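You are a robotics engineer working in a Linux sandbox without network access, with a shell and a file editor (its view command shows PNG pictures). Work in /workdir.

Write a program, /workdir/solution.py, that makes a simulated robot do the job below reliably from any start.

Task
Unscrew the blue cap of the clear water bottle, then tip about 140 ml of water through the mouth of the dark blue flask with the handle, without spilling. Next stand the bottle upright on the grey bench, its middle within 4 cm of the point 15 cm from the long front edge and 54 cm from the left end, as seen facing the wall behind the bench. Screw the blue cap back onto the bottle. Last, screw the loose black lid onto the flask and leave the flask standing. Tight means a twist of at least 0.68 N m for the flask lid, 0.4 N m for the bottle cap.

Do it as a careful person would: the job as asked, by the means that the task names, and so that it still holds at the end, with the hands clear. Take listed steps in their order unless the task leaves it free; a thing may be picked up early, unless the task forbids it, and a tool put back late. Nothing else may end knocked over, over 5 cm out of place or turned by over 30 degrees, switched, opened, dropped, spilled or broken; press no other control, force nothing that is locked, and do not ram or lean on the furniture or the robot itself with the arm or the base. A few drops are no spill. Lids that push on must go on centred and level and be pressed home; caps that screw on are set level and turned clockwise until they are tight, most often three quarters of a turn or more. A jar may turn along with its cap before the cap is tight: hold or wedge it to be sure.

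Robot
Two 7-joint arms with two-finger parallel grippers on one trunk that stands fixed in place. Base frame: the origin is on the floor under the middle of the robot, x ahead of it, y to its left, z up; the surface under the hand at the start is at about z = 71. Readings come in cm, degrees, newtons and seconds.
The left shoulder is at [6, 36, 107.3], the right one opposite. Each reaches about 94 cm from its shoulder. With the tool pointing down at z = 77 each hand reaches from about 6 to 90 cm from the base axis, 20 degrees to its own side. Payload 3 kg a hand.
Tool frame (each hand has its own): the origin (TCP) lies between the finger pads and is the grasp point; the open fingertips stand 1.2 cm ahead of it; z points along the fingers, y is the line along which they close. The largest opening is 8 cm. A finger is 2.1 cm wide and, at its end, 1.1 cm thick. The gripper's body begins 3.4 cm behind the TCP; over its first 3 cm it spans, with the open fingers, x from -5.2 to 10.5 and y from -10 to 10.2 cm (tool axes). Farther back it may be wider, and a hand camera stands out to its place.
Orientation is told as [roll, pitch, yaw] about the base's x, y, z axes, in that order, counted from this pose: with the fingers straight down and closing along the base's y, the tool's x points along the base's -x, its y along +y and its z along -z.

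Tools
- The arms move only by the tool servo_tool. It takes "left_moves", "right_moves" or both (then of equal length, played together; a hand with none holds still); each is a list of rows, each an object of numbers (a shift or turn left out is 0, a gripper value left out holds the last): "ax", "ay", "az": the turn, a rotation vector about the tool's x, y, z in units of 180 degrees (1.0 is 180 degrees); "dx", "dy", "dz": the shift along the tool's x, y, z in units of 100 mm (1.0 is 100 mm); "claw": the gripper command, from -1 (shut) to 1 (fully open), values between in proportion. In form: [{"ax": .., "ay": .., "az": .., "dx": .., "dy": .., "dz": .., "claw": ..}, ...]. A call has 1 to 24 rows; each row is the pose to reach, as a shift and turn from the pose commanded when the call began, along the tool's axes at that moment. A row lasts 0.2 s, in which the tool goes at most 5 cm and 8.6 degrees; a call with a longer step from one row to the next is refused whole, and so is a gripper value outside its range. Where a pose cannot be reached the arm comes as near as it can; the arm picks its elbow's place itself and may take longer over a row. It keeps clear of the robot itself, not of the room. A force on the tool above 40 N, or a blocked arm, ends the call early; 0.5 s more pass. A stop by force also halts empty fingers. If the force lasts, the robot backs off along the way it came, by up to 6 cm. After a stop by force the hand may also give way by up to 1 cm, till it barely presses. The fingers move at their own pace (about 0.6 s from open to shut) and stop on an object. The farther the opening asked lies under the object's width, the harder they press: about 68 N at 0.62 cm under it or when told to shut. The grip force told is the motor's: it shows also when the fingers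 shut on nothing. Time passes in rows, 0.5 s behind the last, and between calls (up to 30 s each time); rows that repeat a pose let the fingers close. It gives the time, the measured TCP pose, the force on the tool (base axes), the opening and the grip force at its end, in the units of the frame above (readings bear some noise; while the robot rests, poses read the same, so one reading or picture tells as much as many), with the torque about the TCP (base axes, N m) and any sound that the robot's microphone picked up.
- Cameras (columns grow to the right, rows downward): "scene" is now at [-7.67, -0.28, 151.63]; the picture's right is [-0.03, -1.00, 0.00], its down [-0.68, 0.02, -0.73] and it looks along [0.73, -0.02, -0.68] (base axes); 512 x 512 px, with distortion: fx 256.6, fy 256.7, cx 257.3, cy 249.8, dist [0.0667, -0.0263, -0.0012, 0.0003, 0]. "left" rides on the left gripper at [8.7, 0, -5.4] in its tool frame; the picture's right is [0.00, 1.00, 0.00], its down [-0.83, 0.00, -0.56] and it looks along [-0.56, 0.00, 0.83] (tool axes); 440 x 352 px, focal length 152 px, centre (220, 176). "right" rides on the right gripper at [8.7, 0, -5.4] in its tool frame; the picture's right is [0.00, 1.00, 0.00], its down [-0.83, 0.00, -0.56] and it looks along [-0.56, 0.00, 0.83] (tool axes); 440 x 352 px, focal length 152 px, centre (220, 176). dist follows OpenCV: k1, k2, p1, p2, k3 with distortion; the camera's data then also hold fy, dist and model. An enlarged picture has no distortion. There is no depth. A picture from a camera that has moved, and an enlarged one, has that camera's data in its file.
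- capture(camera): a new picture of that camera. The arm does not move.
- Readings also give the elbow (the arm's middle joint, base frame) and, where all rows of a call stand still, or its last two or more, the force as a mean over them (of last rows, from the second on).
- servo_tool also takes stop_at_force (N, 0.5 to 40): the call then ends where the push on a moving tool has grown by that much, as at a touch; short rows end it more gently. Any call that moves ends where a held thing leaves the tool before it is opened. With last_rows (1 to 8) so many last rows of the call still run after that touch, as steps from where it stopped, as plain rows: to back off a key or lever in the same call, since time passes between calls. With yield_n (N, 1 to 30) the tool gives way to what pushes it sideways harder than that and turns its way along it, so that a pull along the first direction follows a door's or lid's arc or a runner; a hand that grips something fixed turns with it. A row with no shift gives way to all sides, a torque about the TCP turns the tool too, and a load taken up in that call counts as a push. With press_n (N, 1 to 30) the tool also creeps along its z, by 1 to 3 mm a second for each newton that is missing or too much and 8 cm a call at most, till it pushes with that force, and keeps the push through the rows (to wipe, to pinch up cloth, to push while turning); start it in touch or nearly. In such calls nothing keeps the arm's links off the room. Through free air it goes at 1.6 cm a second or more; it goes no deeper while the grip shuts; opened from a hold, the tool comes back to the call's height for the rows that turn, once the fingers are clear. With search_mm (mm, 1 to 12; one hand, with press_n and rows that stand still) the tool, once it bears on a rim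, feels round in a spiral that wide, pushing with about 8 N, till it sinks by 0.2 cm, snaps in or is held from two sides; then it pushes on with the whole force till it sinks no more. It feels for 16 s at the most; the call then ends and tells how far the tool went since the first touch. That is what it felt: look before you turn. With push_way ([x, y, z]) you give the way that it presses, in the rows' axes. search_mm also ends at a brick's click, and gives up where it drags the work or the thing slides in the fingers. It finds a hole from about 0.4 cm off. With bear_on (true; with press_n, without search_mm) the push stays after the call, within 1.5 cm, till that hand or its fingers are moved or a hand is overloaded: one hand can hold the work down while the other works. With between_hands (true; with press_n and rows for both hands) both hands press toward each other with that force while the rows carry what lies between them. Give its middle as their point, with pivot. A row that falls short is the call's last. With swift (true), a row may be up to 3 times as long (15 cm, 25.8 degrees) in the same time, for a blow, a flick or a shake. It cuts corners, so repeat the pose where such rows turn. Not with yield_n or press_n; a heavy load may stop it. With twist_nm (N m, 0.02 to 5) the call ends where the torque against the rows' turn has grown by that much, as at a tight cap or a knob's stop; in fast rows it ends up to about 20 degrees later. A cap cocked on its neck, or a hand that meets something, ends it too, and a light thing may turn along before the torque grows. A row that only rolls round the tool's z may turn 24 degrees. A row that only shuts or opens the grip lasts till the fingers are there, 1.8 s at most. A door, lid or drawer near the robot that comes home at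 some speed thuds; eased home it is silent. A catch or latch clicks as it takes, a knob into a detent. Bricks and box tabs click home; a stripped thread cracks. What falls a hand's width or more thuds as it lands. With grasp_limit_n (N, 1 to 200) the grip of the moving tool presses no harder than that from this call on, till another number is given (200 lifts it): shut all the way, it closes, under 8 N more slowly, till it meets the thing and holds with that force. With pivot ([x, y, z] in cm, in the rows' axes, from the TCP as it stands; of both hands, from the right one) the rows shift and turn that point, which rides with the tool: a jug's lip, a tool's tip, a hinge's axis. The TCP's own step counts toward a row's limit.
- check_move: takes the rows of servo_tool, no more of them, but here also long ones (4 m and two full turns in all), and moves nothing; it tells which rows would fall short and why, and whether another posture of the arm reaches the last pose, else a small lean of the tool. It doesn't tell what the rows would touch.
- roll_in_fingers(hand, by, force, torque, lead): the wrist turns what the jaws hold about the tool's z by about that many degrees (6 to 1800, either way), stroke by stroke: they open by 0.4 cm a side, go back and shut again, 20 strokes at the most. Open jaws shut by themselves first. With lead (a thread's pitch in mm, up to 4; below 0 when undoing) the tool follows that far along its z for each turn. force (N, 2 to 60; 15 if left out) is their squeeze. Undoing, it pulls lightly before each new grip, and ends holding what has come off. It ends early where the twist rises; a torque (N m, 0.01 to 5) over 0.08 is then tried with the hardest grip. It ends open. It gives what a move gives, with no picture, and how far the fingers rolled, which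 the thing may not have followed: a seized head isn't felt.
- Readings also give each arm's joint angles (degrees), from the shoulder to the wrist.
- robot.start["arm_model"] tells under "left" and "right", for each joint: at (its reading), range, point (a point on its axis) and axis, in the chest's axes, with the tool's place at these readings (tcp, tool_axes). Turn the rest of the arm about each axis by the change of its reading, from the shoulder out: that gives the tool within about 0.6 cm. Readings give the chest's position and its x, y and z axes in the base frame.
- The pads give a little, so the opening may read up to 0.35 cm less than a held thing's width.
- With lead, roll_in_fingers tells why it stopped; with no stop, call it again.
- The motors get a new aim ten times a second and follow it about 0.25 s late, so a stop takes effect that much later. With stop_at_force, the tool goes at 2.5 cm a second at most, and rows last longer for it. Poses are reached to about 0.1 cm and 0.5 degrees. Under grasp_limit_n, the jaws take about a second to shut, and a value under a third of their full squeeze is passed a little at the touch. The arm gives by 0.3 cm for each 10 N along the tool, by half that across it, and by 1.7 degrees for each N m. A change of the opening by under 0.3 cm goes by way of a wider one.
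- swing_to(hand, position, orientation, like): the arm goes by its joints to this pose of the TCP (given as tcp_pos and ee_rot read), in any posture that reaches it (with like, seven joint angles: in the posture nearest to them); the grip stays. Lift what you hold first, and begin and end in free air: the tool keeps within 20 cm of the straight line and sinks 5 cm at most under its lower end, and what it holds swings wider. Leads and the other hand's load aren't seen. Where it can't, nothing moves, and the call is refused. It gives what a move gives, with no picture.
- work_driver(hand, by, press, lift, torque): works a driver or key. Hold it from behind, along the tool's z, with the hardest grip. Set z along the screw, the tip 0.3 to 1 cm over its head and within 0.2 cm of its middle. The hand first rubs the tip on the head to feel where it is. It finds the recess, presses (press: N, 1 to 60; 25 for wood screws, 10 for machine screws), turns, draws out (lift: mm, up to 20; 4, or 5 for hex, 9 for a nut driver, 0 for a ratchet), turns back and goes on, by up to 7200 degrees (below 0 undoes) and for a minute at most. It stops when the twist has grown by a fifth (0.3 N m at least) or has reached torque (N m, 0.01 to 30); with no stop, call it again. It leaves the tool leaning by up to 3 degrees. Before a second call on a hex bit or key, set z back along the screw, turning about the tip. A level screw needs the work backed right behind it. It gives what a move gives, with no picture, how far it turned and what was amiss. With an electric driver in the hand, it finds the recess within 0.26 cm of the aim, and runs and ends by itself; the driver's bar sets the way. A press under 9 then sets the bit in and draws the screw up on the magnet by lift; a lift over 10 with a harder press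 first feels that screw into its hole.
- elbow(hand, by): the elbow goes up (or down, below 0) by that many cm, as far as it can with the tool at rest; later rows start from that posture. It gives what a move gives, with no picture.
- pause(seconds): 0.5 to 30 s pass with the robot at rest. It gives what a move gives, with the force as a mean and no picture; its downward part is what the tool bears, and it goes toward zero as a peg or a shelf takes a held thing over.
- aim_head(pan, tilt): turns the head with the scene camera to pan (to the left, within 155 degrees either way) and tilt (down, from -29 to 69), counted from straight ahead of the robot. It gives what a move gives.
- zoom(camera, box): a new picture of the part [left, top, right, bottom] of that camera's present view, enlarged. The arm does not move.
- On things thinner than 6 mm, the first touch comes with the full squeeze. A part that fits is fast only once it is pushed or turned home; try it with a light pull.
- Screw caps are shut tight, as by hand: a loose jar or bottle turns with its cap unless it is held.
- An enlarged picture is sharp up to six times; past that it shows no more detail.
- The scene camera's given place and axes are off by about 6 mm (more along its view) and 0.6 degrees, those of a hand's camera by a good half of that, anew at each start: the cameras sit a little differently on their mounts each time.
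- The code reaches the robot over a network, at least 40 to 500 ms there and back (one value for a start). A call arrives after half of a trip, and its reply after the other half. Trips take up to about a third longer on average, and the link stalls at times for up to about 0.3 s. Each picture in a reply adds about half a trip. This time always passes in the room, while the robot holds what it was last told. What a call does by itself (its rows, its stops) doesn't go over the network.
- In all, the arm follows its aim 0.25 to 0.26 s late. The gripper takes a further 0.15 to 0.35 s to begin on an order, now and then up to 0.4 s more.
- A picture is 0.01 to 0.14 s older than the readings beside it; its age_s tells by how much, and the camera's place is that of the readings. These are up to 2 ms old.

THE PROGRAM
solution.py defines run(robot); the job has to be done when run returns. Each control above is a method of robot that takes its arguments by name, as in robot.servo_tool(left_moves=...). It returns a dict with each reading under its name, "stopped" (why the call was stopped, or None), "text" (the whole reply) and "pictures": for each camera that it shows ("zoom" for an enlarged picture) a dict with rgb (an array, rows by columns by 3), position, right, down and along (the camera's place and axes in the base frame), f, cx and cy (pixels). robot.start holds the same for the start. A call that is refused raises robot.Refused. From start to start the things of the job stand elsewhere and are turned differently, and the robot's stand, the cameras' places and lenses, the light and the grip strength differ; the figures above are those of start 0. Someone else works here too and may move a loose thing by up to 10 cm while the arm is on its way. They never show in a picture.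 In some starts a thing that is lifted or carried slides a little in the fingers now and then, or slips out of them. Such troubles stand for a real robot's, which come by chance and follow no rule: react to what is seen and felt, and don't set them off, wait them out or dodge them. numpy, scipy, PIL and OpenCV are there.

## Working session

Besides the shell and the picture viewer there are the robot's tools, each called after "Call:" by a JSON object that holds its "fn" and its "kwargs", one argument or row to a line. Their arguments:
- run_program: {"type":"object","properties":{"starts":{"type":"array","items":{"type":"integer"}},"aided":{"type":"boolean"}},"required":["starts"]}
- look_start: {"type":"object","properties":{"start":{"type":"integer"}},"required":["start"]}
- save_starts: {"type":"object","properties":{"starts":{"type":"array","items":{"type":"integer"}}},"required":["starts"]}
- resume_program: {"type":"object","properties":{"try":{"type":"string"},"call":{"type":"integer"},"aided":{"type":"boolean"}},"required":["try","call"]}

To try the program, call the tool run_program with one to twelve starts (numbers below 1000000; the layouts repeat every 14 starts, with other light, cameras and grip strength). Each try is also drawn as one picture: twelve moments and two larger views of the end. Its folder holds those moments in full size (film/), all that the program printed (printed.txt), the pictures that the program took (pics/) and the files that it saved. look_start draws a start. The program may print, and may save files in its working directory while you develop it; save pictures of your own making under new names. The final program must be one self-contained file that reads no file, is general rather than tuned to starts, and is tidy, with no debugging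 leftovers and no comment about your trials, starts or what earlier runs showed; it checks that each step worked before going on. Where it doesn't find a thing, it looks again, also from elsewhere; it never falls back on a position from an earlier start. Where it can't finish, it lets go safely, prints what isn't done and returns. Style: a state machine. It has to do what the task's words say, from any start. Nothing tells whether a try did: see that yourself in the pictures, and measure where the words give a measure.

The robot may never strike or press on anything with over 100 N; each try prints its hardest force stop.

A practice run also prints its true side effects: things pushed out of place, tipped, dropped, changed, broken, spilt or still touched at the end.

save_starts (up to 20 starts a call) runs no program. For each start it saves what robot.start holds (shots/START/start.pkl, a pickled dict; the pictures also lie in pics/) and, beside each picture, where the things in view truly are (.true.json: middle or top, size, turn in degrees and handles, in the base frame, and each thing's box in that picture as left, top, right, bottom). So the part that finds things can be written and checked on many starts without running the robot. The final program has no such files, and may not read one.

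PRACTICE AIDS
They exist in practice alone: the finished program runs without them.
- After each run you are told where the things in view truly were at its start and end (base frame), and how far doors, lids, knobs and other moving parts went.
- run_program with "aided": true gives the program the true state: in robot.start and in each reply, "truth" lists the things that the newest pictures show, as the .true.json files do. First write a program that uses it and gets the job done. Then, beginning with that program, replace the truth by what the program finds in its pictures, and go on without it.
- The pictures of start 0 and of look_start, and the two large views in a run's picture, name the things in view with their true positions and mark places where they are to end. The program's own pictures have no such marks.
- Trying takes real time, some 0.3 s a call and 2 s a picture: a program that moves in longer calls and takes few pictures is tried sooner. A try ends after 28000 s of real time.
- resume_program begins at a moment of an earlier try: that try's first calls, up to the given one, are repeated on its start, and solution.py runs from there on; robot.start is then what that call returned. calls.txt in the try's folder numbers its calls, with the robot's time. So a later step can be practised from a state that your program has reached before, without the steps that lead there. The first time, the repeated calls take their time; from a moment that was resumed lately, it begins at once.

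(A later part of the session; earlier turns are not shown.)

```bash
cd /workdir; ls -R runs/003_start6; cut -c1-900 runs/003_start6/printed.txt; cat runs/003_start6/calls.txt
```

```text
runs/003_start6:
calls.txt
film
film.png
pics
printed.txt
solution.py

runs/003_start6/film:
00_0s.png
01_0s.png
02_0s.png
03_5s.png
04_5s.png
05_5s.png
06_5s.png
07_5s.png
08_5s.png
09_5s.png
10_5s.png
11_5s.png

runs/003_start6/pics:
000_left.json
000_left.png
000_right.json
000_right.png
000_scene.json
000_scene.png
001_zoom.json
001_zoom.png
002_zoom.json
002_zoom.png
003_zoom.json
003_zoom.png
004_zoom.json
004_zoom.png
005_zoom.json
005_zoom.png
006_zoom.json
006_zoom.png
007_zoom.json
007_zoom.png
008_zoom.json
008_zoom.png
009_zoom.json
009_zoom.png
010_zoom.json
010_zoom.png
['Refused', 'start']
[{'name': 'water bottle', 'centre': [60.1, 20.2, 82.5], 'size': [6.5, 6.5, 23.0], 'yaw': 142.0, 'tilt': 0, 'foot_top_z': [71.0, 94.0]}, {'name': 'flask', 'centre': [61.9, -1.8, 79.5], 'size': [10.7, 6.5, 17.0], 'yaw': 117.0, 'tilt': 0, 'foot_top_z': [71.0, 88.0]}, {'name': 'bench front', 'top': [55.0, 4.0, 71.0], 'size': [132.0, 22.0], 'yaw': -90.0}, {'name': 'bottle cap', 'centre': [60.1, 20.2, 93.6], 'size': [3.3, 3.3, 1.4], 'yaw': 142.0, 'tilt': 0, 'foot_top_z': [92.9, 94.3]}, {'name': 'flask lid', 'centre': [54.0, -17.9, 72.8], 'size': [7.2, 7.0, 3.7], 'yaw': -90.0, 'tilt': 0, 'foot_top_z': [71.0, 74.7]}]
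6.11 times; it has an f, cx and cy of its own {'position': array([ -7.83,   0.29, 151.33]), 'right': array([ 0.0339, -0.9994,  0.    ]), 'down': array([-0.7029, -0.0238, -0.7109]), 'along': array([ 0.7105,  0.0241, -0.7033]), 'f': 1589.0, 'cx': 543.0, 'cy': 248.5, 'age_s': 0.018, 'rgb': (512, 512, 3)}
6.11 times; it has an f, cx and cy of its own {'position': array([ -7.83,   0.29, 151.33]), 'right': array([ 0.0339, -0.9994,  0.    ]), 'down': array([-0.7029, -0.0238, -0.7109]), 'along': array([ 0.7105,  0.0241, -0.7033]), 'f': 1589.0, 'cx': 190.8, 'cy': 224.1, 'age_s': 0.031, 'rgb': (512, 512, 3)}
6.12 times; it has an f, cx and cy of its own {'position': array([ -7.83,   0.29, 151.33]), 'right': array([ 0.0339, -0.9994,  0.    ]), 'down': array([-0.7029, -0.0238, -0.7109]), 'along': array([ 0.7105,  0.0241, -0.7033]), 'f': 1592.1, 'cx': -64.1, 'cy': 53.8, 'age_s': 0.023, 'rgb': (512, 512, 3)}
6.12 times; it has an f, cx and cy of its own {'position': array([ -7.83,   0.29, 151.33]), 'right': array([ 0.0339, -0.9994,  0.    ]), 'down': array([-0.7029, -0.0238, -0.7109]), 'along': array([ 0.7105,  0.0241, -0.7033]), 'f': 1592.1, 'cx': 567.6, 'cy': 388.3, 'age_s': 0.03, 'rgb': (512, 512, 3)}
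4.19 times; it has an f, cx and cy of its own {'position': array([ 34.38,  28.71, 121.76]), 'right': array([ 3.e-04,  1.e+00, -3.e-04]), 'down': array([ 0.8267, -0.    ,  0.5627]), 'along': array([ 5.627e-01, -4.000e-04, -8.267e-01]), 'f': 637.4, 'cx': 337.3, 'cy': 188.6, 'age_s': 0.051, 'rgb': (352, 440, 3)}
4.19 times; it has an f, cx and cy of its own {'position': array([ 34.38,  28.71, 121.76]), 'right': array([ 2.e-04,  1.e+00, -3.e-04]), 'down': array([ 0.8267, -0.    ,  0.5626]), 'along': array([ 5.626e-01, -4.000e-04, -8.267e-01]), 'f': 637.4, 'cx': 605.5, 'cy': 192.8, 'age_s': 0.043, 'rgb': (352, 440, 3)}
4.19 times; it has an f, cx and cy of its own {'position': array([ 34.39,  28.71, 121.76]), 'right': array([ 3.e-04,  1.e+00, -3.e-04]), 'down': array([ 0.8267, -0.    ,  0.5626]), 'along': array([ 5.626e-01, -4.000e-04, -8.267e-01]), 'f': 637.4, 'cx': 798.3, 'cy': 318.5, 'age_s': 0.05, 'rgb': (352, 440, 3)}
4.19 times; it has an f, cx and cy of its own {'position': array([ 43.38, -18.89, 119.38]), 'right': array([-1.e-04,  1.e+00, -4.e-04]), 'down': array([8.269e-01, 3.000e-04, 5.623e-01]), 'along': array([ 5.623e-01, -2.000e-04, -8.269e-01]), 'f': 637.4, 'cx': -404.4, 'cy': 289.1, 'age_s': 0.034, 'rgb': (352, 440, 3)}
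4.19 times; it has an f, cx and cy of its own {'position': array([ 43.38, -18.89, 119.38]), 'right': array([-1.e-04,  1.e+00, -4.e-04]), 'down': array([8.269e-01, 3.000e-04, 5.623e-01]), 'along': array([ 5.623e-01, -2.000e-04, -8.269e-01]), 'f': 637.4, 'cx': -31.4, 'cy': 280.8, 'age_s': 0.051, 'rgb': (352, 440, 3)}
4.19 times; it has an f, cx and cy of its own {'position': array([ 43.38, -18.89, 119.38]), 'right': array([-1.e-04,  1.e+00, -4.e-04]), 'down': array([8.269e-01, 3.000e-04, 5.623e-01]), 'along': array([ 5.623e-01, -3.000e-04, -8.269e-01]), 'f': 637.4, 'cx': 207.4, 'cy': 427.4, 'age_s': 0.023, 'rgb': (352, 440, 3)}
time_s: 3.4
left_tcp_pos: [43.03, 28.56, 115.28]
left_ee_rot: [0.0, 0.1, 0.0]
left_ft_force: [-0.6, -0.2, 0.2]
left_ft_torque: [-0.01, -0.01, -0.01]
left_finger_gap: 8.01
left_grip_force: 0.1
left_joint angles: [4.6, -33.0, 5.5, 138.3, 3.1, 74.6, 8.4]
left_elbow: [-4.47, 35.95, 138.03]
right_tcp_pos: [51.96, -18.92, 114.03]
right_ee_rot: [0.0, 0.0, 0.0]
right_ft_force: [-0.1, -0.2, 0.4]
right_ft_torque: [-0.02, 0.03, -0.01]
right_finger_gap: 8.02
right_grip_force: 0.1
right_joint angles: [13.4, -12.4, 6.5, 122.0, 1.5, 70.3, 19.2]
right_elbow: [6.82, -34.77, 139.9]
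left joints allow a turn about the tool's z of: [280.0, -170.0]
chest position: [-0.01, 0.0, 107.31]
chest axes: [[1.0, 0.0, 0.0], [0.0, 1.0, 0.0], [0.0, 0.0, 1.0]]
head pan, tilt: [1.9, 44.7] ['stopped', 'text', 'time_s', 'left_tcp_pos', 'left_ee_rot', 'left_ft_force', 'left_ft_torque', 'left_finger_gap', 'left_grip_force', 'left_joint angles', 'left_elbow', 'right_tcp_pos', 'right_ee_rot', 'right_ft_force', 'right_ft_torque', 'right_finger_gap', 'right_grip_force', 'right_joint angles', 'right_elbow', "left joints allow a turn about the tool's z of", 'chest position', 'chest axes', 'head pan, tilt', 'truth', 'pictures'] []
{'stopped': None, 'text': 'left hand would fall short: row 2 (row 2: the arm is stretched; short by 42.2 cm and 0.0 degrees; no clear posture reaches the last pose from here)', 'left hand would fall short': 'row 2 (row 2: the arm is stretched; short by 42.2 cm and 0.0 degrees; no clear posture reaches the last pose from here)', 'truth': [{'name': 'water bottle', 'centre': [60.1, 20.2, 82.5], 'size': [6.5, 6.5, 23.0], 'yaw': 142.0, 'tilt': 0, 'foot_top_z': [71.0, 94.0]}, {'name': 'flask', 'centre': [61.9, -1.8, 79.5], 'size': [10.7, 6.5, 17.0], 'yaw': 117.0, 'tilt': 0, 'foot_top_z': [71.0, 88.0]}, {'name': 'bench front', 'top': [55.0, 4.0, 71.0], 'size': [132.0, 22.0], 'yaw': -90.0}, {'name': 'bottle cap', 'centre': [60.1, 20.2, 93.6], 'size': [3.3, 3.3, 1.4], 'yaw': 142.0, 'tilt': 0, 'foot_top_z': [92.9, 94.3]}, {'name': 'flask lid', 'centre': [54.0, -17.9, 72.8], 'size': [7.2, 7.0, 3.7]
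{'stopped': None, 'text': 'time_s: 5.2\nleft_tcp_pos: [43.04, 28.56, 115.31]\nleft_ee_rot: [0.0, 0.0, 0.0]\nleft_ft_force: [-0.7, 0.0, -0.4]\nleft_mean force: [0.3, -0.13, -0.18]\nleft_ft_torque: [0.02, 0.0, -0.01]\nleft_finger_gap: 8.01\nleft_grip_force: 0.0\nleft_joint angles: [4.6, -33.0, 5.5, 138.3, 3.1, 74.6, 8.4]\nleft_elbow: [-4.47, 35.95, 138.03]\nright_tcp_pos: [51.97, -18.92, 114.03]\nright_ee_rot: [0.0, 0.0, 0.0]\nright_ft_force: [0.6, 0.2, 0.1]\nright_mean force: [0.06, -0.03, 0.04]\nright_ft_torque: [-0.02, 0.01, 0.02]\nright_finger_gap: 8.02\nright_grip_force: 0.0\nright_joint angles: [13.4, -12.4, 6.5, 122.0, 1.5, 70.3, 19.2]\nright_elbow: [6.82, -34.77, 139.9]\nchest position: [0.0, 0.0, 107.31]\nchest axes: [[1.0, 0.0, 0.0], [0.0, 1.0, 0.0], [0.0, 0.0, 1.0]]\nhead pan, tilt: [1.9, 44.7]', 'time_s': 5.2, 'left_tcp_pos': [43.04, 28.56, 115.31], 'left_ee_rot': [0.0, 0.0, 0.
1 0.2 s zoom
2 0.5 s zoom
3 0.7 s zoom
4 1.0 s zoom
5 1.2 s zoom
6 1.5 s zoom
7 1.7 s zoom
8 2.0 s zoom
9 2.2 s zoom
10 2.5 s zoom
11 3.4 s servo_tool
12 3.6 s check_move
13 5.2 s pause
```

View /workdir/runs/003_start6/film.png

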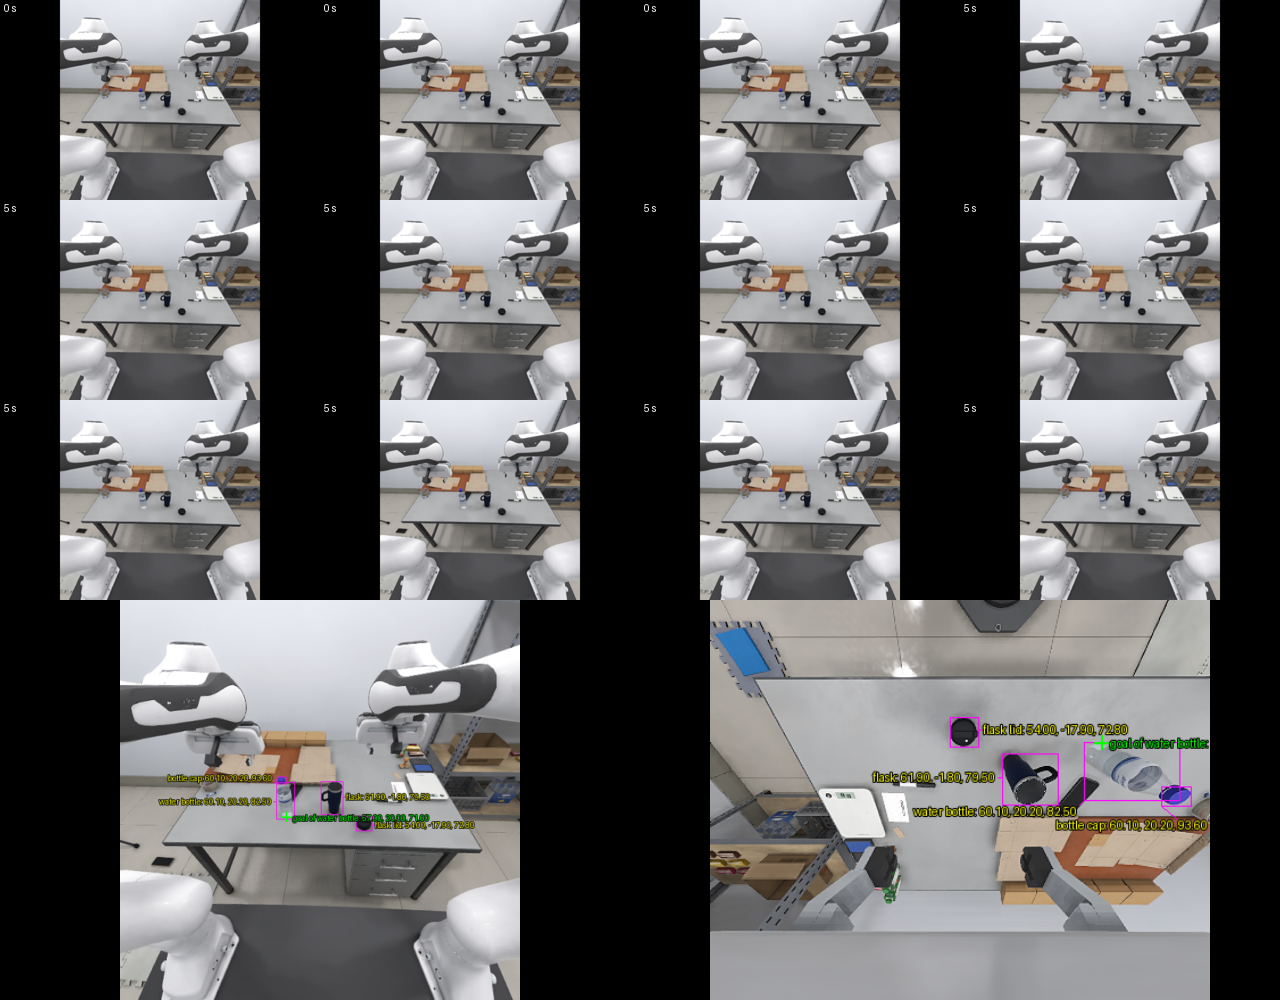

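```bash
cd /workdir; cat > tile.py <<'E'
import sys
from PIL import Image, ImageDraw
def tile(paths,out,cols=3,size=None):
    ims=[Image.open(p).convert('RGB') if isinstance(p,str) else Image.fromarray(p) for p in paths]
    if size: ims=[im.resize((size,int(im.height*size/im.width)),Image.LANCZOS) for im in ims]
    w=max(i.width for i in ims);h=max(i.height for i in ims)
    rows=(len(ims)+cols-1)//cols
    g=Image.new('RGB',(w*cols,h*rows))
    for k,im in enumerate(ims):
        g.paste(im,((k%cols)*w,(k//cols)*h))
        if isinstance(paths[k],str): ImageDraw.Draw(g).text(((k%cols)*w+3,(k//cols)*h+3),paths[k].split('/')[-1],fill=(255,255,0))
    g.save(out)
if __name__=='__main__':
    a=sys.argv[1:]
    tile(a[3:],a[0],int(a[1]),int(a[2]) or None)
E
python3 tile.py /tmp/t.png 3 0 runs/003_start6/pics/00[1-9]_zoom.png
```

```text
(no output)
```

View /tmp/t.png

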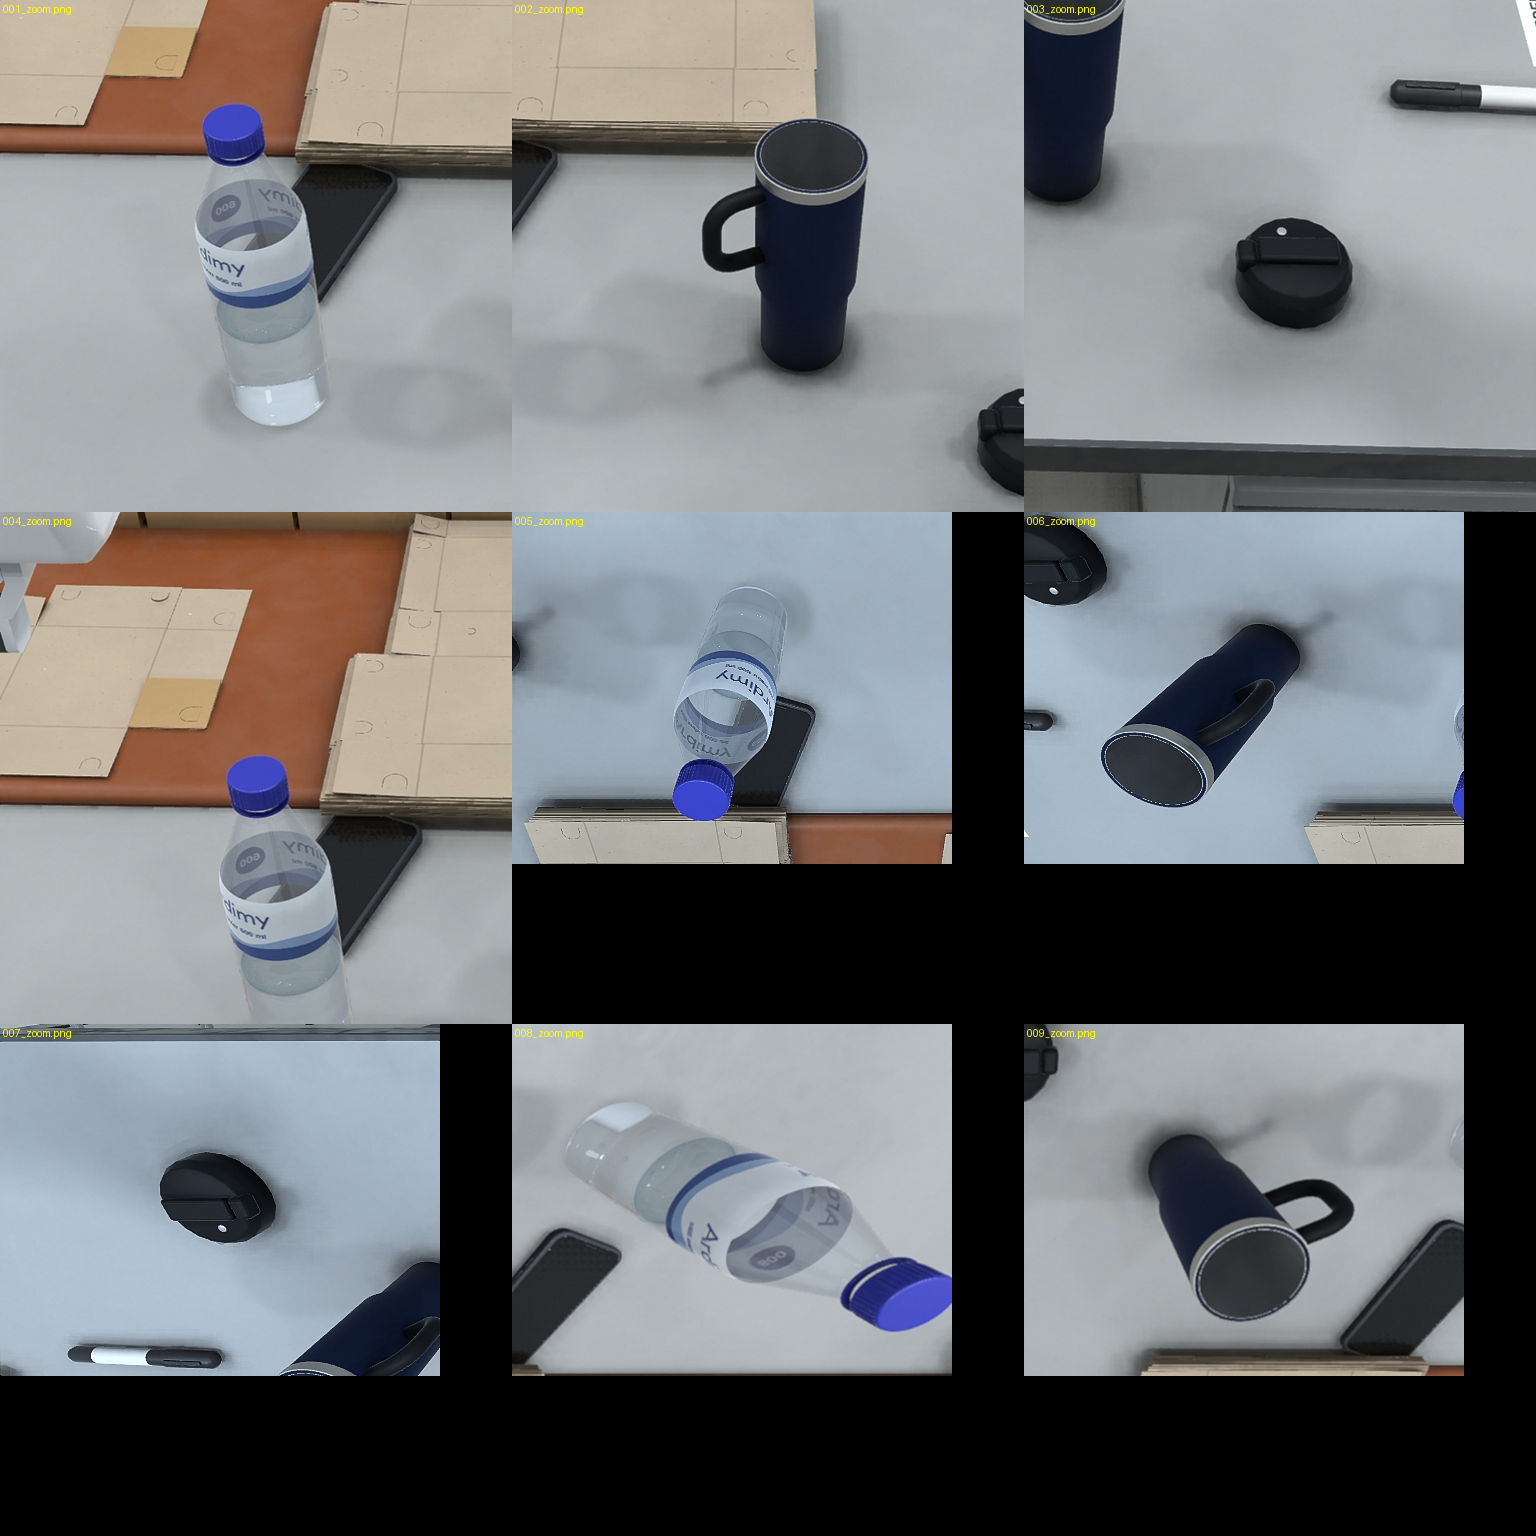

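```bash
mkdir -p /workdir/dev; cd /workdir/dev; cat > kin.py <<'E'
import numpy as np, pickle, json
from scipy.spatial.transform import Rotation as Rot
from scipy.optimize import least_squares
def unit(v):
    v=np.asarray(v,float); return v/np.linalg.norm(v)
def rot(axis,deg):
    x,y,z=unit(axis); a=np.radians(deg); K=np.array([[0,-z,y],[z,0,-x],[-y,x,0]])
    return np.eye(3)+np.sin(a)*K+(1-np.cos(a))*K@K
DOWN=np.diag([-1.,1,-1])
class Arm:
    def __init__(s,start,side):
        m=start['arm_model'][side]
        A=np.array(start['chest axes']).T; c=np.array(start['chest position'])
        s.at=np.array(m['at']); s.rng=np.array(m['range'])
        s.pt=np.array(m['point'])@A.T+c; s.ax=np.array(m['axis'])@A.T
        s.tcp=A@np.array(m['tcp'])+c; s.R=Rot.from_matrix(A@np.array(m['tool_axes']).T).as_matrix()
    def fk(s,q):
        R=np.eye(3); t=np.zeros(3); pts=[]; axs=[]
        for p,a,d in zip(s.pt,s.ax,np.asarray(q)-s.at):
            pts.append(R@p+t); axs.append(R@a)
            r=rot(a,d); t=t+R@(p-r@p); R=R@r
        return R@s.tcp+t,R@s.R,np.array(pts),np.array(axs)
    def ik(s,p,R,q0,it=60,centre=0.0):
        q=np.array(q0,float); mid=s.rng.mean(1); half=(s.rng[:,1]-s.rng[:,0])/2
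        for k in range(it):
            P,Q,pts,axs=s.fk(q)
            e=np.r_[(p-P)/30,Rot.from_matrix(R@Q.T).as_rotvec()]
            J=np.vstack([np.cross(axs,P-pts).T/30,axs.T])
            Ji=J.T@np.linalg.inv(J@J.T+1e-4*np.eye(6))
            d=Ji@e
            if centre and k<it-8:
                g=-((q-mid)/half)**5
                d+=centre*(np.eye(7)-Ji@J)@g
            n=np.abs(d).max()
            if n>0.3: d*=0.3/n
            q=np.clip(q+np.degrees(d),s.rng[:,0]+1,s.rng[:,1]-1)
            if n<1e-5: break
        P,Q,pts,axs=s.fk(q)
        return q,np.linalg.norm(p-P),np.degrees(np.linalg.norm(Rot.from_matrix(R@Q.T).as_rotvec()))
    def margin(s,q): return np.minimum(q-s.rng[:,0],s.rng[:,1]-q)
def side(az,up=True):
    z=np.array([np.cos(np.radians(az)),np.sin(np.radians(az)),0]); x=np.array([0,0,1. if up else -1.])
    return np.column_stack([x,np.cross(z,x),z])
def load(i): return pickle.load(open(f'/workdir/shots/{i}/start.pkl','rb'))
def truth(i):
    al={}
    for c in ('scene','left','right'):
        for x in json.load(open(f'/workdir/shots/{i}/pics/000_{c}.true.json'))['things']: al[x['name']]=x
    return al
E
cat > k1.py <<'E'
from kin import *
np.set_printoptions(precision=0,suppress=True,linewidth=150)
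st=load(0); L=Arm(st,'left')
s2=load(4); print(L.fk(s2['left_joint angles'])[0], s2['left_tcp_pos'])
rng=np.random.default_rng(0)
for P in ([47,24,81],[60,18,81],[77,20,81]):
  for az in (-90,-70,-50,-30):
    best=[]
    for k in range(10):
        q0=L.at+rng.normal(size=7)*[20,20,30,20,100,30,60]
        q,e,a=L.ik(np.array(P,float),side(az),np.clip(q0,L.rng[:,0],L.rng[:,1]),centre=0.3)
        if e<0.05 and a<0.2: best.append((L.margin(q).min(),q))
    best.sort(key=lambda x:-x[0])
    for m,q in best[:1]:
        pts=L.fk(q)[2]
        print(P,az,'m',round(m),q,'elbow',pts[3],'W',pts[4])
E
python3 k1.py
```

```text
[ 49.  32. 120.] [48.72, 32.36, 120.12]
[47, 24, 81] -90 m 43 [ 14.  44. -25. 131.  87. 107.   7.] elbow [ 33.  33. 125.] W [46. 45. 90.]
[47, 24, 81] -70 m 32 [-41.  40.  25. 142.  89.  74.   1.] elbow [ 28.  50. 127.] W [40. 43. 90.]
[47, 24, 81] -50 m 23 [-30.  36.  18. 151. 115.  83. -10.] elbow [ 29.  46. 128.] W [35. 41. 90.]
[47, 24, 81] -30 m 19 [-62.  54.  42. 155. 127.  72. -34.] elbow [ 24.  59. 121.] W [32. 39. 88.]
[60, 18, 81] -90 m 50 [ -2.  49.  -1. 110.  88.  92.  21.] elbow [ 35.  37. 122.] W [57. 39. 89.]
[60, 18, 81] -70 m 52 [-24.  47.  23. 122.  99.  71.  11.] elbow [ 33.  45. 124.] W [51. 37. 90.]
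[60, 18, 81] -50 m 45 [-40.  52.  40. 129. 118.  60.  -9.] elbow [ 31.  50. 122.] W [48. 35. 90.]
[60, 18, 81] -30 m 26 [-53.  66.  52. 133. 138.  59. -37.] elbow [ 30.  57. 115.] W [45. 33. 88.]
[77, 20, 81] -90 m 27 [-6. 72.  4. 65. 84. 91. 44.] elbow [ 38.  39. 109.] W [71. 41. 87.]
[77, 20, 81] -70 m 38 [-9. 61. 10. 86. 99. 75. 31.] elbow [ 37.  40. 116.] W [66. 38. 89.]
[77, 20, 81] -50 m 41 [-19.  58.  24.  97. 116.  59.  14.] elbow [ 36.  43. 118.] W [62. 35. 90.]
[77, 20, 81] -30 m 29 [-37.  69.  48. 101. 135.  46. -19.] elbow [ 35.  50. 113.] W [61. 33. 89.]
```

```bash
cd /workdir/dev; cat > xcore.py <<'E'
import numpy as np, cv2, pickle
from scipy.spatial.transform import Rotation as Rot
np.set_printoptions(precision=2,suppress=True,linewidth=170)
UP=np.array([0,0,1.])
def unit(v):
    v=np.asarray(v,float); return v/np.linalg.norm(v)
def rot(axis,deg):
    x,y,z=unit(axis); a=np.radians(deg); K=np.array([[0,-z,y],[z,0,-x],[-y,x,0]])
    return np.eye(3)+np.sin(a)*K+(1-np.cos(a))*K@K
DOWN=np.diag([-1.,1,-1])
def hd(az): return np.array([np.cos(np.radians(az)),np.sin(np.radians(az)),0])
def side(az):
    z=hd(az); return np.column_stack([UP,np.cross(z,UP),z])
def top(yaw,lean=0):
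    return rot(UP,yaw)@rot([0,1,0],-lean)@DOWN
class X:
    def __init__(s,robot): s.r=robot; s.last=robot.start; s.n=0
    def call(s,name,**k):
        r=getattr(s.r,name)(**k); s.n+=1
        if 'left_tcp_pos' in r: s.last=r
        if r.get('stopped'): print('  #',s.n,name,'STOP',r['stopped'])
        known=('time_s','left_','right_','chest','head pan','left joints allow','right joints allow')
        if name not in('zoom','capture'):
            ex=[l for l in r['text'].split('\n') if not l.startswith(known)]
            if ex: print('  #',s.n,name,ex)
        return r
    def pose(s,h):
        return np.array(s.last[h+'_tcp_pos']),Rot.from_euler('xyz',s.last[h+'_ee_rot'],degrees=True).as_matrix()@DOWN
    def rows(s,h,poses,claw=None):
        p0,R0=s.pose(h); out=[]
        for p,R in poses:
            d=R0.T@(p-p0)/10; a=Rot.from_matrix(R0.T@R).as_rotvec()/np.pi
            row=dict(zip(('dx','dy','dz','ax','ay','az'),map(float,np.r_[d,a])))
            if claw is not None: row['claw']=claw
            out.append(row)
        return out
    def move(s,h,p=None,R=None,step=3.,deg=7.,claw=None,**k):
        while True:
            p0,R0=s.pose(h)
            p=p0 if p is None else np.array(p,float); R=R0 if R is None else R
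            w=Rot.from_matrix(R@R0.T).as_rotvec()
            n=max(1,int(np.ceil(max(np.linalg.norm(p-p0)/step,np.degrees(np.linalg.norm(w))/deg))))
            poses=[(p0+(p-p0)*i/n,Rot.from_rotvec(w*i/n).as_matrix()@R0) for i in range(1,min(n,24)+1)]
            r=s.call('servo_tool',**{h+'_moves':s.rows(h,poses,claw)},**k)
            if n<=24 or r['stopped']: return r
    def orbit(s,h,c,axis,ang,rise=0,deg=7.,**k):
        p0,R0=s.pose(h); n=int(np.ceil(abs(ang)/deg)); c=np.array(c,float)
        poses=[(c+rot(axis,ang*i/n)@(p0-c)+unit(axis)*rise*i/n,rot(axis,ang*i/n)@R0) for i in range(1,n+1)]
        return s.call('servo_tool',**{h+'_moves':s.rows(h,poses)},**k)
    def grip(s,h,gap,**k):
        return s.call('servo_tool',**{h+'_moves':[{'claw':gap/4-1}]},**k)
    def swing(s,h,p,R,like=None):
        e=Rot.from_matrix(R@DOWN).as_euler('xyz',degrees=True)
        k={} if like is None else {'like':[float(v) for v in like]}
        return s.call('swing_to',hand=h,position=[float(v) for v in p],orientation=[float(v) for v in e],**k)
    def show(s,tag,hs=('left','right')):
        r=s.last
        for h in hs:
            print(s.n,tag,h[0],'t',r['time_s'],r[h+'_tcp_pos'],r[h+'_ee_rot'],'F',r.get(h+'_mean force',r[h+'_ft_force']),'T',r[h+'_ft_torque'],'gap',r[h+'_finger_gap'],r[h+'_grip_force'],'q',np.round(r[h+'_joint angles']).astype(int))
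    def T(s): return {t['name']:t for t in s.last['truth']}
    def pt(s,*names):
        T=s.T()
        for n in names:
            if n in T: print('     ',n,{k:v for k,v in T[n].items() if k not in('name','size','box')})
    def look(s,cam,X,half=42):
        p=s.call('capture',camera=cam)['pictures'][cam]
        d=np.array(X)-p['position']; z=d@p['along']
        u=p['cx']+p['f']*(d@p['right'])/z; v=p['cy']+p['f']*(d@p['down'])/z
        H,W=p['rgb'].shape[:2]; hv=half*H/W
        u=np.clip(u,half,W-half); v=np.clip(v,hv,H-hv)
        return s.call('zoom',camera=cam,box=[int(u-half),int(v-hv),int(u+half),int(v+hv)])
E
cat > e1.py <<'E'
def run(robot):
    x=X(robot); T=x.T()
    B=np.array(T['water bottle']['centre']); B[2]=81
    for s in (2,5,10): x.call('pause',seconds=s); x.show('pause%d'%s)
    az=-70
    x.swing('left',B-12*hd(az)+[0,0,24],side(az),like=[-24,30,23,122,99,71,11]); x.show('swung',['left'])
    x.move('left',B-12*hd(az),side(az)); x.show('pre',['left'])
    for s in (5,5): x.call('pause',seconds=s); x.show('pause%d'%s,['left'])
    x.call('capture',camera='left'); x.call('capture',camera='scene')
    x.move('left',B-0.3*hd(az),side(az),step=1.5); x.show('at',['left'])
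    x.grip('left',0,grasp_limit_n=30); x.show('grip',['left'])
    x.call('capture',camera='left'); x.look('scene',B+[0,5,5],80)
    x.pt('water bottle','bottle cap')
    C=np.array(x.T()['bottle cap']['centre'])
    x.move('right',C+[0,0,12],top(45)); x.show('above',['right'])
    x.call('capture',camera='right'); x.look('right',C)
    x.move('right',C+[0,0,0.5],top(45),claw=0.2); x.show('at',['right'])
    x.call('capture',camera='right'); x.look('scene',C,60)
    x.grip('right',0); x.show('grip')
    for i in range(8):
        x.orbit('right',C,UP,10,rise=0.3*10/360,deg=3); x.show('turn'); x.pt('bottle cap','water bottle')
    x.look('scene',C,42)
E
cat xcore.py e1.py > ../solution.py
```

```text
(no output)
```

Call:
{"fn": "run_program", "kwargs": {
  "starts": [6],
  "aided": true
}}

```text
start 6: the program ran to its end; ended at 62 s after 33 calls; force stops 0; side effects: water bottle is still touched; water bottle/cap is still touched; picture: runs/004_start6/film.png
truly, at the start (base frame, cm): water bottle middle [60.1, 20.2, 82.5], turned 142.0 degrees; flask middle [61.9, -1.8, 79.5], turned 117.0 degrees; bench front top [55.0, 4.0, 71.0], turned -90.0 degrees; bottle cap middle [60.1, 20.2, 93.6], turned 142.0 degrees; flask lid middle [54.0, -17.9, 72.8], turned -90.0 degrees
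truly, at the end (base frame, cm): water bottle middle [60.0, 20.2, 82.5], turned 142.0 degrees; flask middle [61.9, -1.8, 79.5], turned 117.0 degrees; bench front top [55.0, 4.0, 71.0], turned -90.0 degrees; bottle cap middle [60.0, 20.2, 93.7], turned -138.0 degrees; mobile phone middle [75.3, 20.0, 71.5], turned -20.0 degrees; left front corner flap tab middle [83.4, 16.6, 74.1], turned to -0.0 degrees (shut 0.0, open 60.0); left front corner flap middle [85.0, 18.2, 74.2], turned to 3.6 degrees (shut 0.0, open 90.0); left front corner flap middle [85.2, 18.7, 74.0], turned to 1.1 degrees (shut 0.0, open 90.0); front wall middle [85.0, 8.7, 73.9], turned to 0.0 degrees (shut 0.0, open 90.0); front wall middle [85.0, 8.2, 74.0], turned to 0.0 degrees (shut 0.0, open 90.0); left side wall front tab middle [89.8, 19.9, 74.2], turned to -0.0 degrees (shut 0.0, open 60.0); right front corner flap middle [85.2, -1.8, 74.0], turned to 0.0 degrees (shut 0.0, open 90.0); left side wall middle [93.8, 18.2, 74.1], turned to 2.5 degrees (shut 0.0, open 90.0); left side wall front tab middle [86.8, 40.8, 72.6], turned to -0.0 degrees (shut 0.0, open 60.0); left side wall middle [93.9, 18.6, 73.9], turned to 0.5 degrees (shut 0.0, open 90.0); box blank middle [93.9, 8.2, 74.0], turned -179.0 degrees
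truly, parts that move: left front corner flap turns from 0 (shut) to 90 (open) degrees: 3.6 at the start, 3.6 to 3.6 on the way, 3.6 at the end; left front corner flap turns from 0 (shut) to 90 (open) degrees: 3.6 at the start, 3.6 to 3.6 on the way, 3.6 at the end; left side wall turns from 0 (shut) to 90 (open) degrees: 2.2 at the start, 2.2 to 2.2 on the way, 2.2 at the end; front wall turns from 0 (shut) to 90 (open) degrees: 0 at the start, 0 to 0 on the way, 0 at the end; left front corner flap turns from 0 (shut) to 90 (open) degrees: 178.2 at the start, 178.2 to 178.2 on the way, 178.2 at the end; left side wall turns from 0 (shut) to 90 (open) degrees: 2.5 at the start, 2.5 to 2.5 on the way, 2.5 at the end; left back corner flap turns from 0 (shut) to 90 (open) degrees: 0.1 at the start, 0.1 to 0.1 on the way, 0.1 at the end; front wall turns from 0 (shut) to 90 (open) degrees: -0 at the start, -0 to -0 on the way, -0 at the end
 [71.0, 94.0]}
27 turn l t 55.2 [59.88, 20.5, 81.06] [80.1, 89.8, -169.7] F [0.6, 1.2, -0.1] T [-0.04, 0.14, 0.0] gap 6.16 25.3 q [ -6  43   2 123 105  85  14]
27 turn r t 55.2 [60.03, 20.06, 94.12] [0.0, 0.2, 85.1] F [-0.2, -1.2, 0.1] T [0.03, -0.02, -0.05] gap 3.12 67.9 q [ 34  55  22  56 -19  72 -32]
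      bottle cap {'centre': [60.0, 20.2, 93.7], 'yaw': -178.0, 'tilt': 0, 'foot_top_z': [93.0, 94.4]}
      water bottle {'centre': [60.0, 20.2, 82.5], 'yaw': 142.0, 'tilt': 0, 'foot_top_z': [71.0, 94.0]}
28 turn l t 56.7 [59.86, 20.52, 81.06] [127.7, 89.8, -122.2] F [-0.1, 0.3, 0.7] T [-0.21, 0.13, 0.01] gap 6.16 25.0 q [ -7  43   2 123 104  85  14]
28 turn r t 56.7 [60.04, 20.14, 94.16] [0.0, 0.3, 94.9] F [-0.6, -2.5, 0.5] T [-0.05, 0.01, -0.05] gap 3.12 67.2 q [ 33  55  24  56 -20  73 -41]
      bottle cap {'centre': [60.0, 20.2, 93.7], 'yaw': -168.0, 'tilt': 0, 'foot_top_z': [93.0, 94.4]}
      water bottle {'centre': [60.0, 20.2, 82.5], 'yaw': 142.0, 'tilt': 0, 'foot_top_z': [71.0, 94.0]}
29 turn l t 58.2 [59.85, 20.5, 81.06] [139.9, 89.9, -110.0] F [-0.1, 1.8, 0.7] T [-0.13, -0.02, 0.07] gap 6.16 25.6 q [ -7  43   2 123 104  85  13]
29 turn r t 58.2 [60.02, 20.1, 94.17] [-0.1, 0.3, 105.0] F [-0.3, -0.6, -1.3] T [0.01, -0.02, 0.0] gap 3.12 67.3 q [ 33  55  25  56 -22  72 -51]
      bottle cap {'centre': [60.0, 20.2, 93.7], 'yaw': -158.0, 'tilt': 0, 'foot_top_z': [93.0, 94.4]}
      water bottle {'centre': [60.0, 20.2, 82.5], 'yaw': 142.0, 'tilt': 0, 'foot_top_z': [71.0, 94.0]}
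30 turn l t 59.7 [59.85, 20.49, 81.06] [94.2, 90.0, -155.7] F [-0.1, 0.5, -1.2] T [-0.05, 0.05, 0.03] gap 6.16 25.4 q [ -6  43   2 123 104  85  13]
30 turn r t 59.7 [60.04, 20.06, 94.16] [-0.1, 0.2, 114.9] F [0.7, -0.2, 3.2] T [-0.02, 0.01, 0.01] gap 3.12 67.3 q [ 32  56  26  56 -23  72 -60]
      bottle cap {'centre': [60.0, 20.2, 93.7], 'yaw': -148.0, 'tilt': 0, 'foot_top_z': [93.0, 94.4]}
      water bottle {'centre': [60.0, 20.2, 82.5], 'yaw': 142.0, 'tilt': 0, 'foot_top_z': [71.0, 94.0]}
31 turn l t 61.1 [59.85, 20.49, 81.06] [126.9, 90.0, -123.0] F [0.3, 0.4, -0.2] T [-0.1, 0.0, -0.03] gap 6.16 24.3 q [ -6  43   2 123 104  85  13]
31 turn r t 61.1 [60.05, 20.08, 94.17] [-0.1, 0.2, 124.9] F [1.0, -0.6, 0.6] T [0.0, 0.03, -0.02] gap 3.12 67.4 q [ 31  56  28  56 -24  73 -70]
      bottle cap {'centre': [60.0, 20.2, 93.7], 'yaw': -138.0, 'tilt': 0, 'foot_top_z': [93.0, 94.4]}
      water bottle {'centre': [60.0, 20.2, 82.5], 'yaw': 142.0, 'tilt': 0, 'foot_top_z': [71.0, 94.0]}
```

```bash
cd /workdir; head -42 runs/004_start6/printed.txt | cut -c1-200; python3 tile.py /tmp/t.png 4 400 $(ls runs/004_start6/pics/*.png | tail -n +4)
```

```text
1 pause2 l t 2.6 [43.05, 28.65, 116.35] [0.0, 0.0, 0.0] F [-0.11, -0.05, 0.04] T [-0.01, -0.01, -0.01] gap 8.01 0.1 q [  5 -33   5 137   3  76   8]
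1 pause2 r t 2.6 [51.97, -18.91, 114.03] [0.0, 0.0, 0.0] F [-0.01, -0.03, 0.08] T [-0.02, 0.03, -0.01] gap 8.02 0.1 q [ 13 -12   6 122   2  70  19]
2 pause5 l t 8.3 [43.05, 28.65, 116.35] [0.0, 0.0, 0.0] F [0.16, -0.07, -0.1] T [0.02, 0.0, -0.01] gap 8.01 0.0 q [  5 -33   5 137   3  76   8]
2 pause5 r t 8.3 [51.97, -18.91, 114.03] [0.0, 0.0, 0.0] F [0.03, -0.02, 0.02] T [-0.02, 0.01, 0.02] gap 8.02 0.0 q [ 13 -12   6 122   2  70  19]
3 pause10 l t 19.0 [43.05, 28.65, 116.35] [0.0, 0.0, 0.0] F [-0.01, 0.03, -0.03] T [-0.01, -0.02, 0.01] gap 8.01 0.0 q [  5 -33   5 137   3  76   8]
3 pause10 r t 19.0 [51.97, -18.91, 114.03] [0.0, 0.0, 0.0] F [0.0, 0.0, -0.03] T [0.01, -0.01, -0.01] gap 8.02 0.1 q [ 13 -12   6 122   2  70  19]
4 swung l t 21.9 [56.02, 31.49, 104.99] [-164.4, 89.8, -54.4] F [-0.5, 0.8, 0.5] T [0.01, -0.01, 0.01] gap 8.01 0.1 q [-12   5  -7 139  91  90  36]
5 pre l t 24.3 [56.02, 31.59, 80.94] [134.3, 90.0, -115.8] F [-0.4, 0.5, -0.2] T [-0.03, 0.01, 0.02] gap 8.01 0.0 q [-14  42  -5 126  93  93  12]
6 pause5 l t 29.9 [56.02, 31.61, 80.96] [20.3, 89.7, 130.2] F [0.06, 0.0, -0.11] T [-0.02, 0.04, 0.01] gap 8.01 0.1 q [-14  42  -5 126  93  92  13]
7 pause5 l t 35.6 [56.02, 31.61, 80.96] [20.3, 89.7, 130.2] F [-0.05, -0.06, -0.01] T [0.01, -0.05, 0.02] gap 8.01 0.0 q [-14  42  -5 126  93  92  13]
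10 at l t 38.5 [59.9, 20.44, 81.06] [17.6, 89.7, 127.5] F [0.5, -0.3, 0.0] T [-0.01, -0.02, 0.0] gap 8.01 0.0 q [ -6  43   2 123 104  84  14]
11 grip l t 40.4 [59.85, 20.46, 81.06] [167.2, 89.6, -82.9] F [0.19, -0.06, 0.15] T [-0.03, 0.04, -0.01] gap 6.16 25.3 q [ -7  43   2 123 104  85  13]
      water bottle {'centre': [60.0, 20.2, 82.5], 'yaw': 142.0, 'tilt': 0, 'foot_top_z': [71.0, 94.0]}
      bottle cap {'centre': [60.0, 20.1, 93.7], 'yaw': 142.0, 'tilt': 0, 'foot_top_z': [92.9, 94.4]}
15 above r t 44.7 [59.99, 20.03, 105.82] [0.0, -0.2, 44.9] F [1.0, -0.1, 0.7] T [0.04, -0.01, 0.0] gap 8.02 0.0 q [ 39  54  17  38 -14  88   5]
19 at r t 46.9 [59.92, 20.05, 94.07] [-0.1, 0.2, 44.9] F [0.5, -0.3, 0.7] T [0.01, 0.01, -0.01] gap 4.82 0.2 q [ 37  54  17  57 -14  71   7]
23 grip l t 49.4 [59.87, 20.47, 81.06] [177.1, 89.6, -73.0] F [0.25, -0.14, 0.21] T [-0.01, 0.09, -0.01] gap 6.16 25.0 q [ -7  43   2 123 104  85  13]
23 grip r t 49.4 [59.89, 20.07, 94.08] [-0.1, 0.1, 44.9] F [-0.19, 0.19, 0.09] T [-0.02, -0.03, 0.05] gap 3.13 67.6 q [ 37  54  17  57 -14  71   7]
24 turn l t 50.8 [59.92, 20.51, 81.07] [63.4, 89.7, 174.8] F [1.2, 1.2, -0.8] T [-0.1, 0.15, 0.73] gap 6.16 25.4 q [ -7  43   3 124 106  84  13]
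24 turn r t 50.8 [60.05, 20.09, 94.09] [0.1, 0.3, 53.7] F [-2.3, -0.9, 1.0] T [-0.02, 0.11, -0.71] gap 3.12 67.9 q [ 36  54  18  56 -15  72  -2]
      bottle cap {'centre': [60.1, 20.2, 93.7], 'yaw': 150.0, 'tilt': 0, 'foot_top_z': [93.0, 94.4]}
      water bottle {'centre': [60.1, 20.2, 82.5], 'yaw': 143.0, 'tilt': 0, 'foot_top_z': [71.0, 94.0]}
25 turn l t 52.3 [59.9, 20.5, 81.06] [54.0, 89.9, 164.7] F [1.9, 1.9, -0.6] T [-0.05, 0.11, 0.36] gap 6.16 25.7 q [ -6  43   2 123 105  84  13]
25 turn r t 52.3 [60.01, 20.06, 94.1] [0.1, 0.2, 64.4] F [-0.8, -0.9, -0.2] T [-0.01, 0.0, -0.29] gap 3.12 67.9 q [ 35  54  20  56 -17  72 -12]
      bottle cap {'centre': [60.0, 20.2, 93.7], 'yaw': 161.0, 'tilt': 0, 'foot_top_z': [93.0, 94.4]}
      water bottle {'centre': [60.0, 20.2, 82.5], 'yaw': 143.0, 'tilt': 0, 'foot_top_z': [71.0, 94.0]}
26 turn l t 53.8 [59.85, 20.52, 81.06] [128.2, 89.9, -121.6] F [1.1, 2.8, 0.1] T [-0.12, 0.02, 0.05] gap 6.16 25.1 q [ -7  43   2 123 104  85  13]
26 turn r t 53.8 [59.97, 20.13, 94.12] [-0.1, 0.3, 75.3] F [-1.1, -1.5, 1.7] T [-0.01, 0.05, 0.02] gap 3.12 67.8 q [ 35  55  21  56 -18  72 -22]
      bottle cap {'centre': [60.0, 20.2, 93.7], 'yaw': 172.0, 'tilt': 0, 'foot_top_z': [93.0, 94.4]}
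      water bottle {'centre': [60.0, 20.2, 82.5], 'yaw': 142.0, 'tilt': 0, 'foot_top_z': [71.0, 94.0]}
27 turn l t 55.2 [59.88, 20.5, 81.06] [80.1, 89.8, -169.7] F [0.6, 1.2, -0.1] T [-0.04, 0.14, 0.0] gap 6.16 25.3 q [ -6  43   2 123 105  85  14]
27 turn r t 55.2 [60.03, 20.06, 94.12] [0.0, 0.2, 85.1] F [-0.2, -1.2, 0.1] T [0.03, -0.02, -0.05] gap 3.12 67.9 q [ 34  55  22  56 -19  72 -32]
      bottle cap {'centre': [60.0, 20.2, 93.7], 'yaw': -178.0, 'tilt': 0, 'foot_top_z': [93.0, 94.4]}
      water bottle {'centre': [60.0, 20.2, 82.5], 'yaw': 142.0, 'tilt': 0, 'foot_top_z': [71.0, 94.0]}
28 turn l t 56.7 [59.86, 20.52, 81.06] [127.7, 89.8, -122.2] F [-0.1, 0.3, 0.7] T [-0.21, 0.13, 0.01] gap 6.16 25.0 q [ -7  43   2 123 104  85  14]
28 turn r t 56.7 [60.04, 20.14, 94.16] [0.0, 0.3, 94.9] F [-0.6, -2.5, 0.5] T [-0.05, 0.01, -0.05] gap 3.12 67.2 q [ 33  55  24  56 -20  73 -41]
      bottle cap {'centre': [60.0, 20.2, 93.7], 'yaw': -168.0, 'tilt': 0, 'foot_top_z': [93.0, 94.4]}
      water bottle {'centre': [60.0, 20.2, 82.5], 'yaw': 142.0, 'tilt': 0, 'foot_top_z': [71.0, 94.0]}
29 turn l t 58.2 [59.85, 20.5, 81.06] [139.9, 89.9, -110.0] F [-0.1, 1.8, 0.7] T [-0.13, -0.02, 0.07] gap 6.16 25.6 q [ -7  43   2 123 104  85  13]
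29 turn r t 58.2 [60.02, 20.1, 94.17] [-0.1, 0.3, 105.0] F [-0.3, -0.6, -1.3] T [0.01, -0.02, 0.0] gap 3.12 67.3 q [ 33  55  25  56 -22  72 -51]
```

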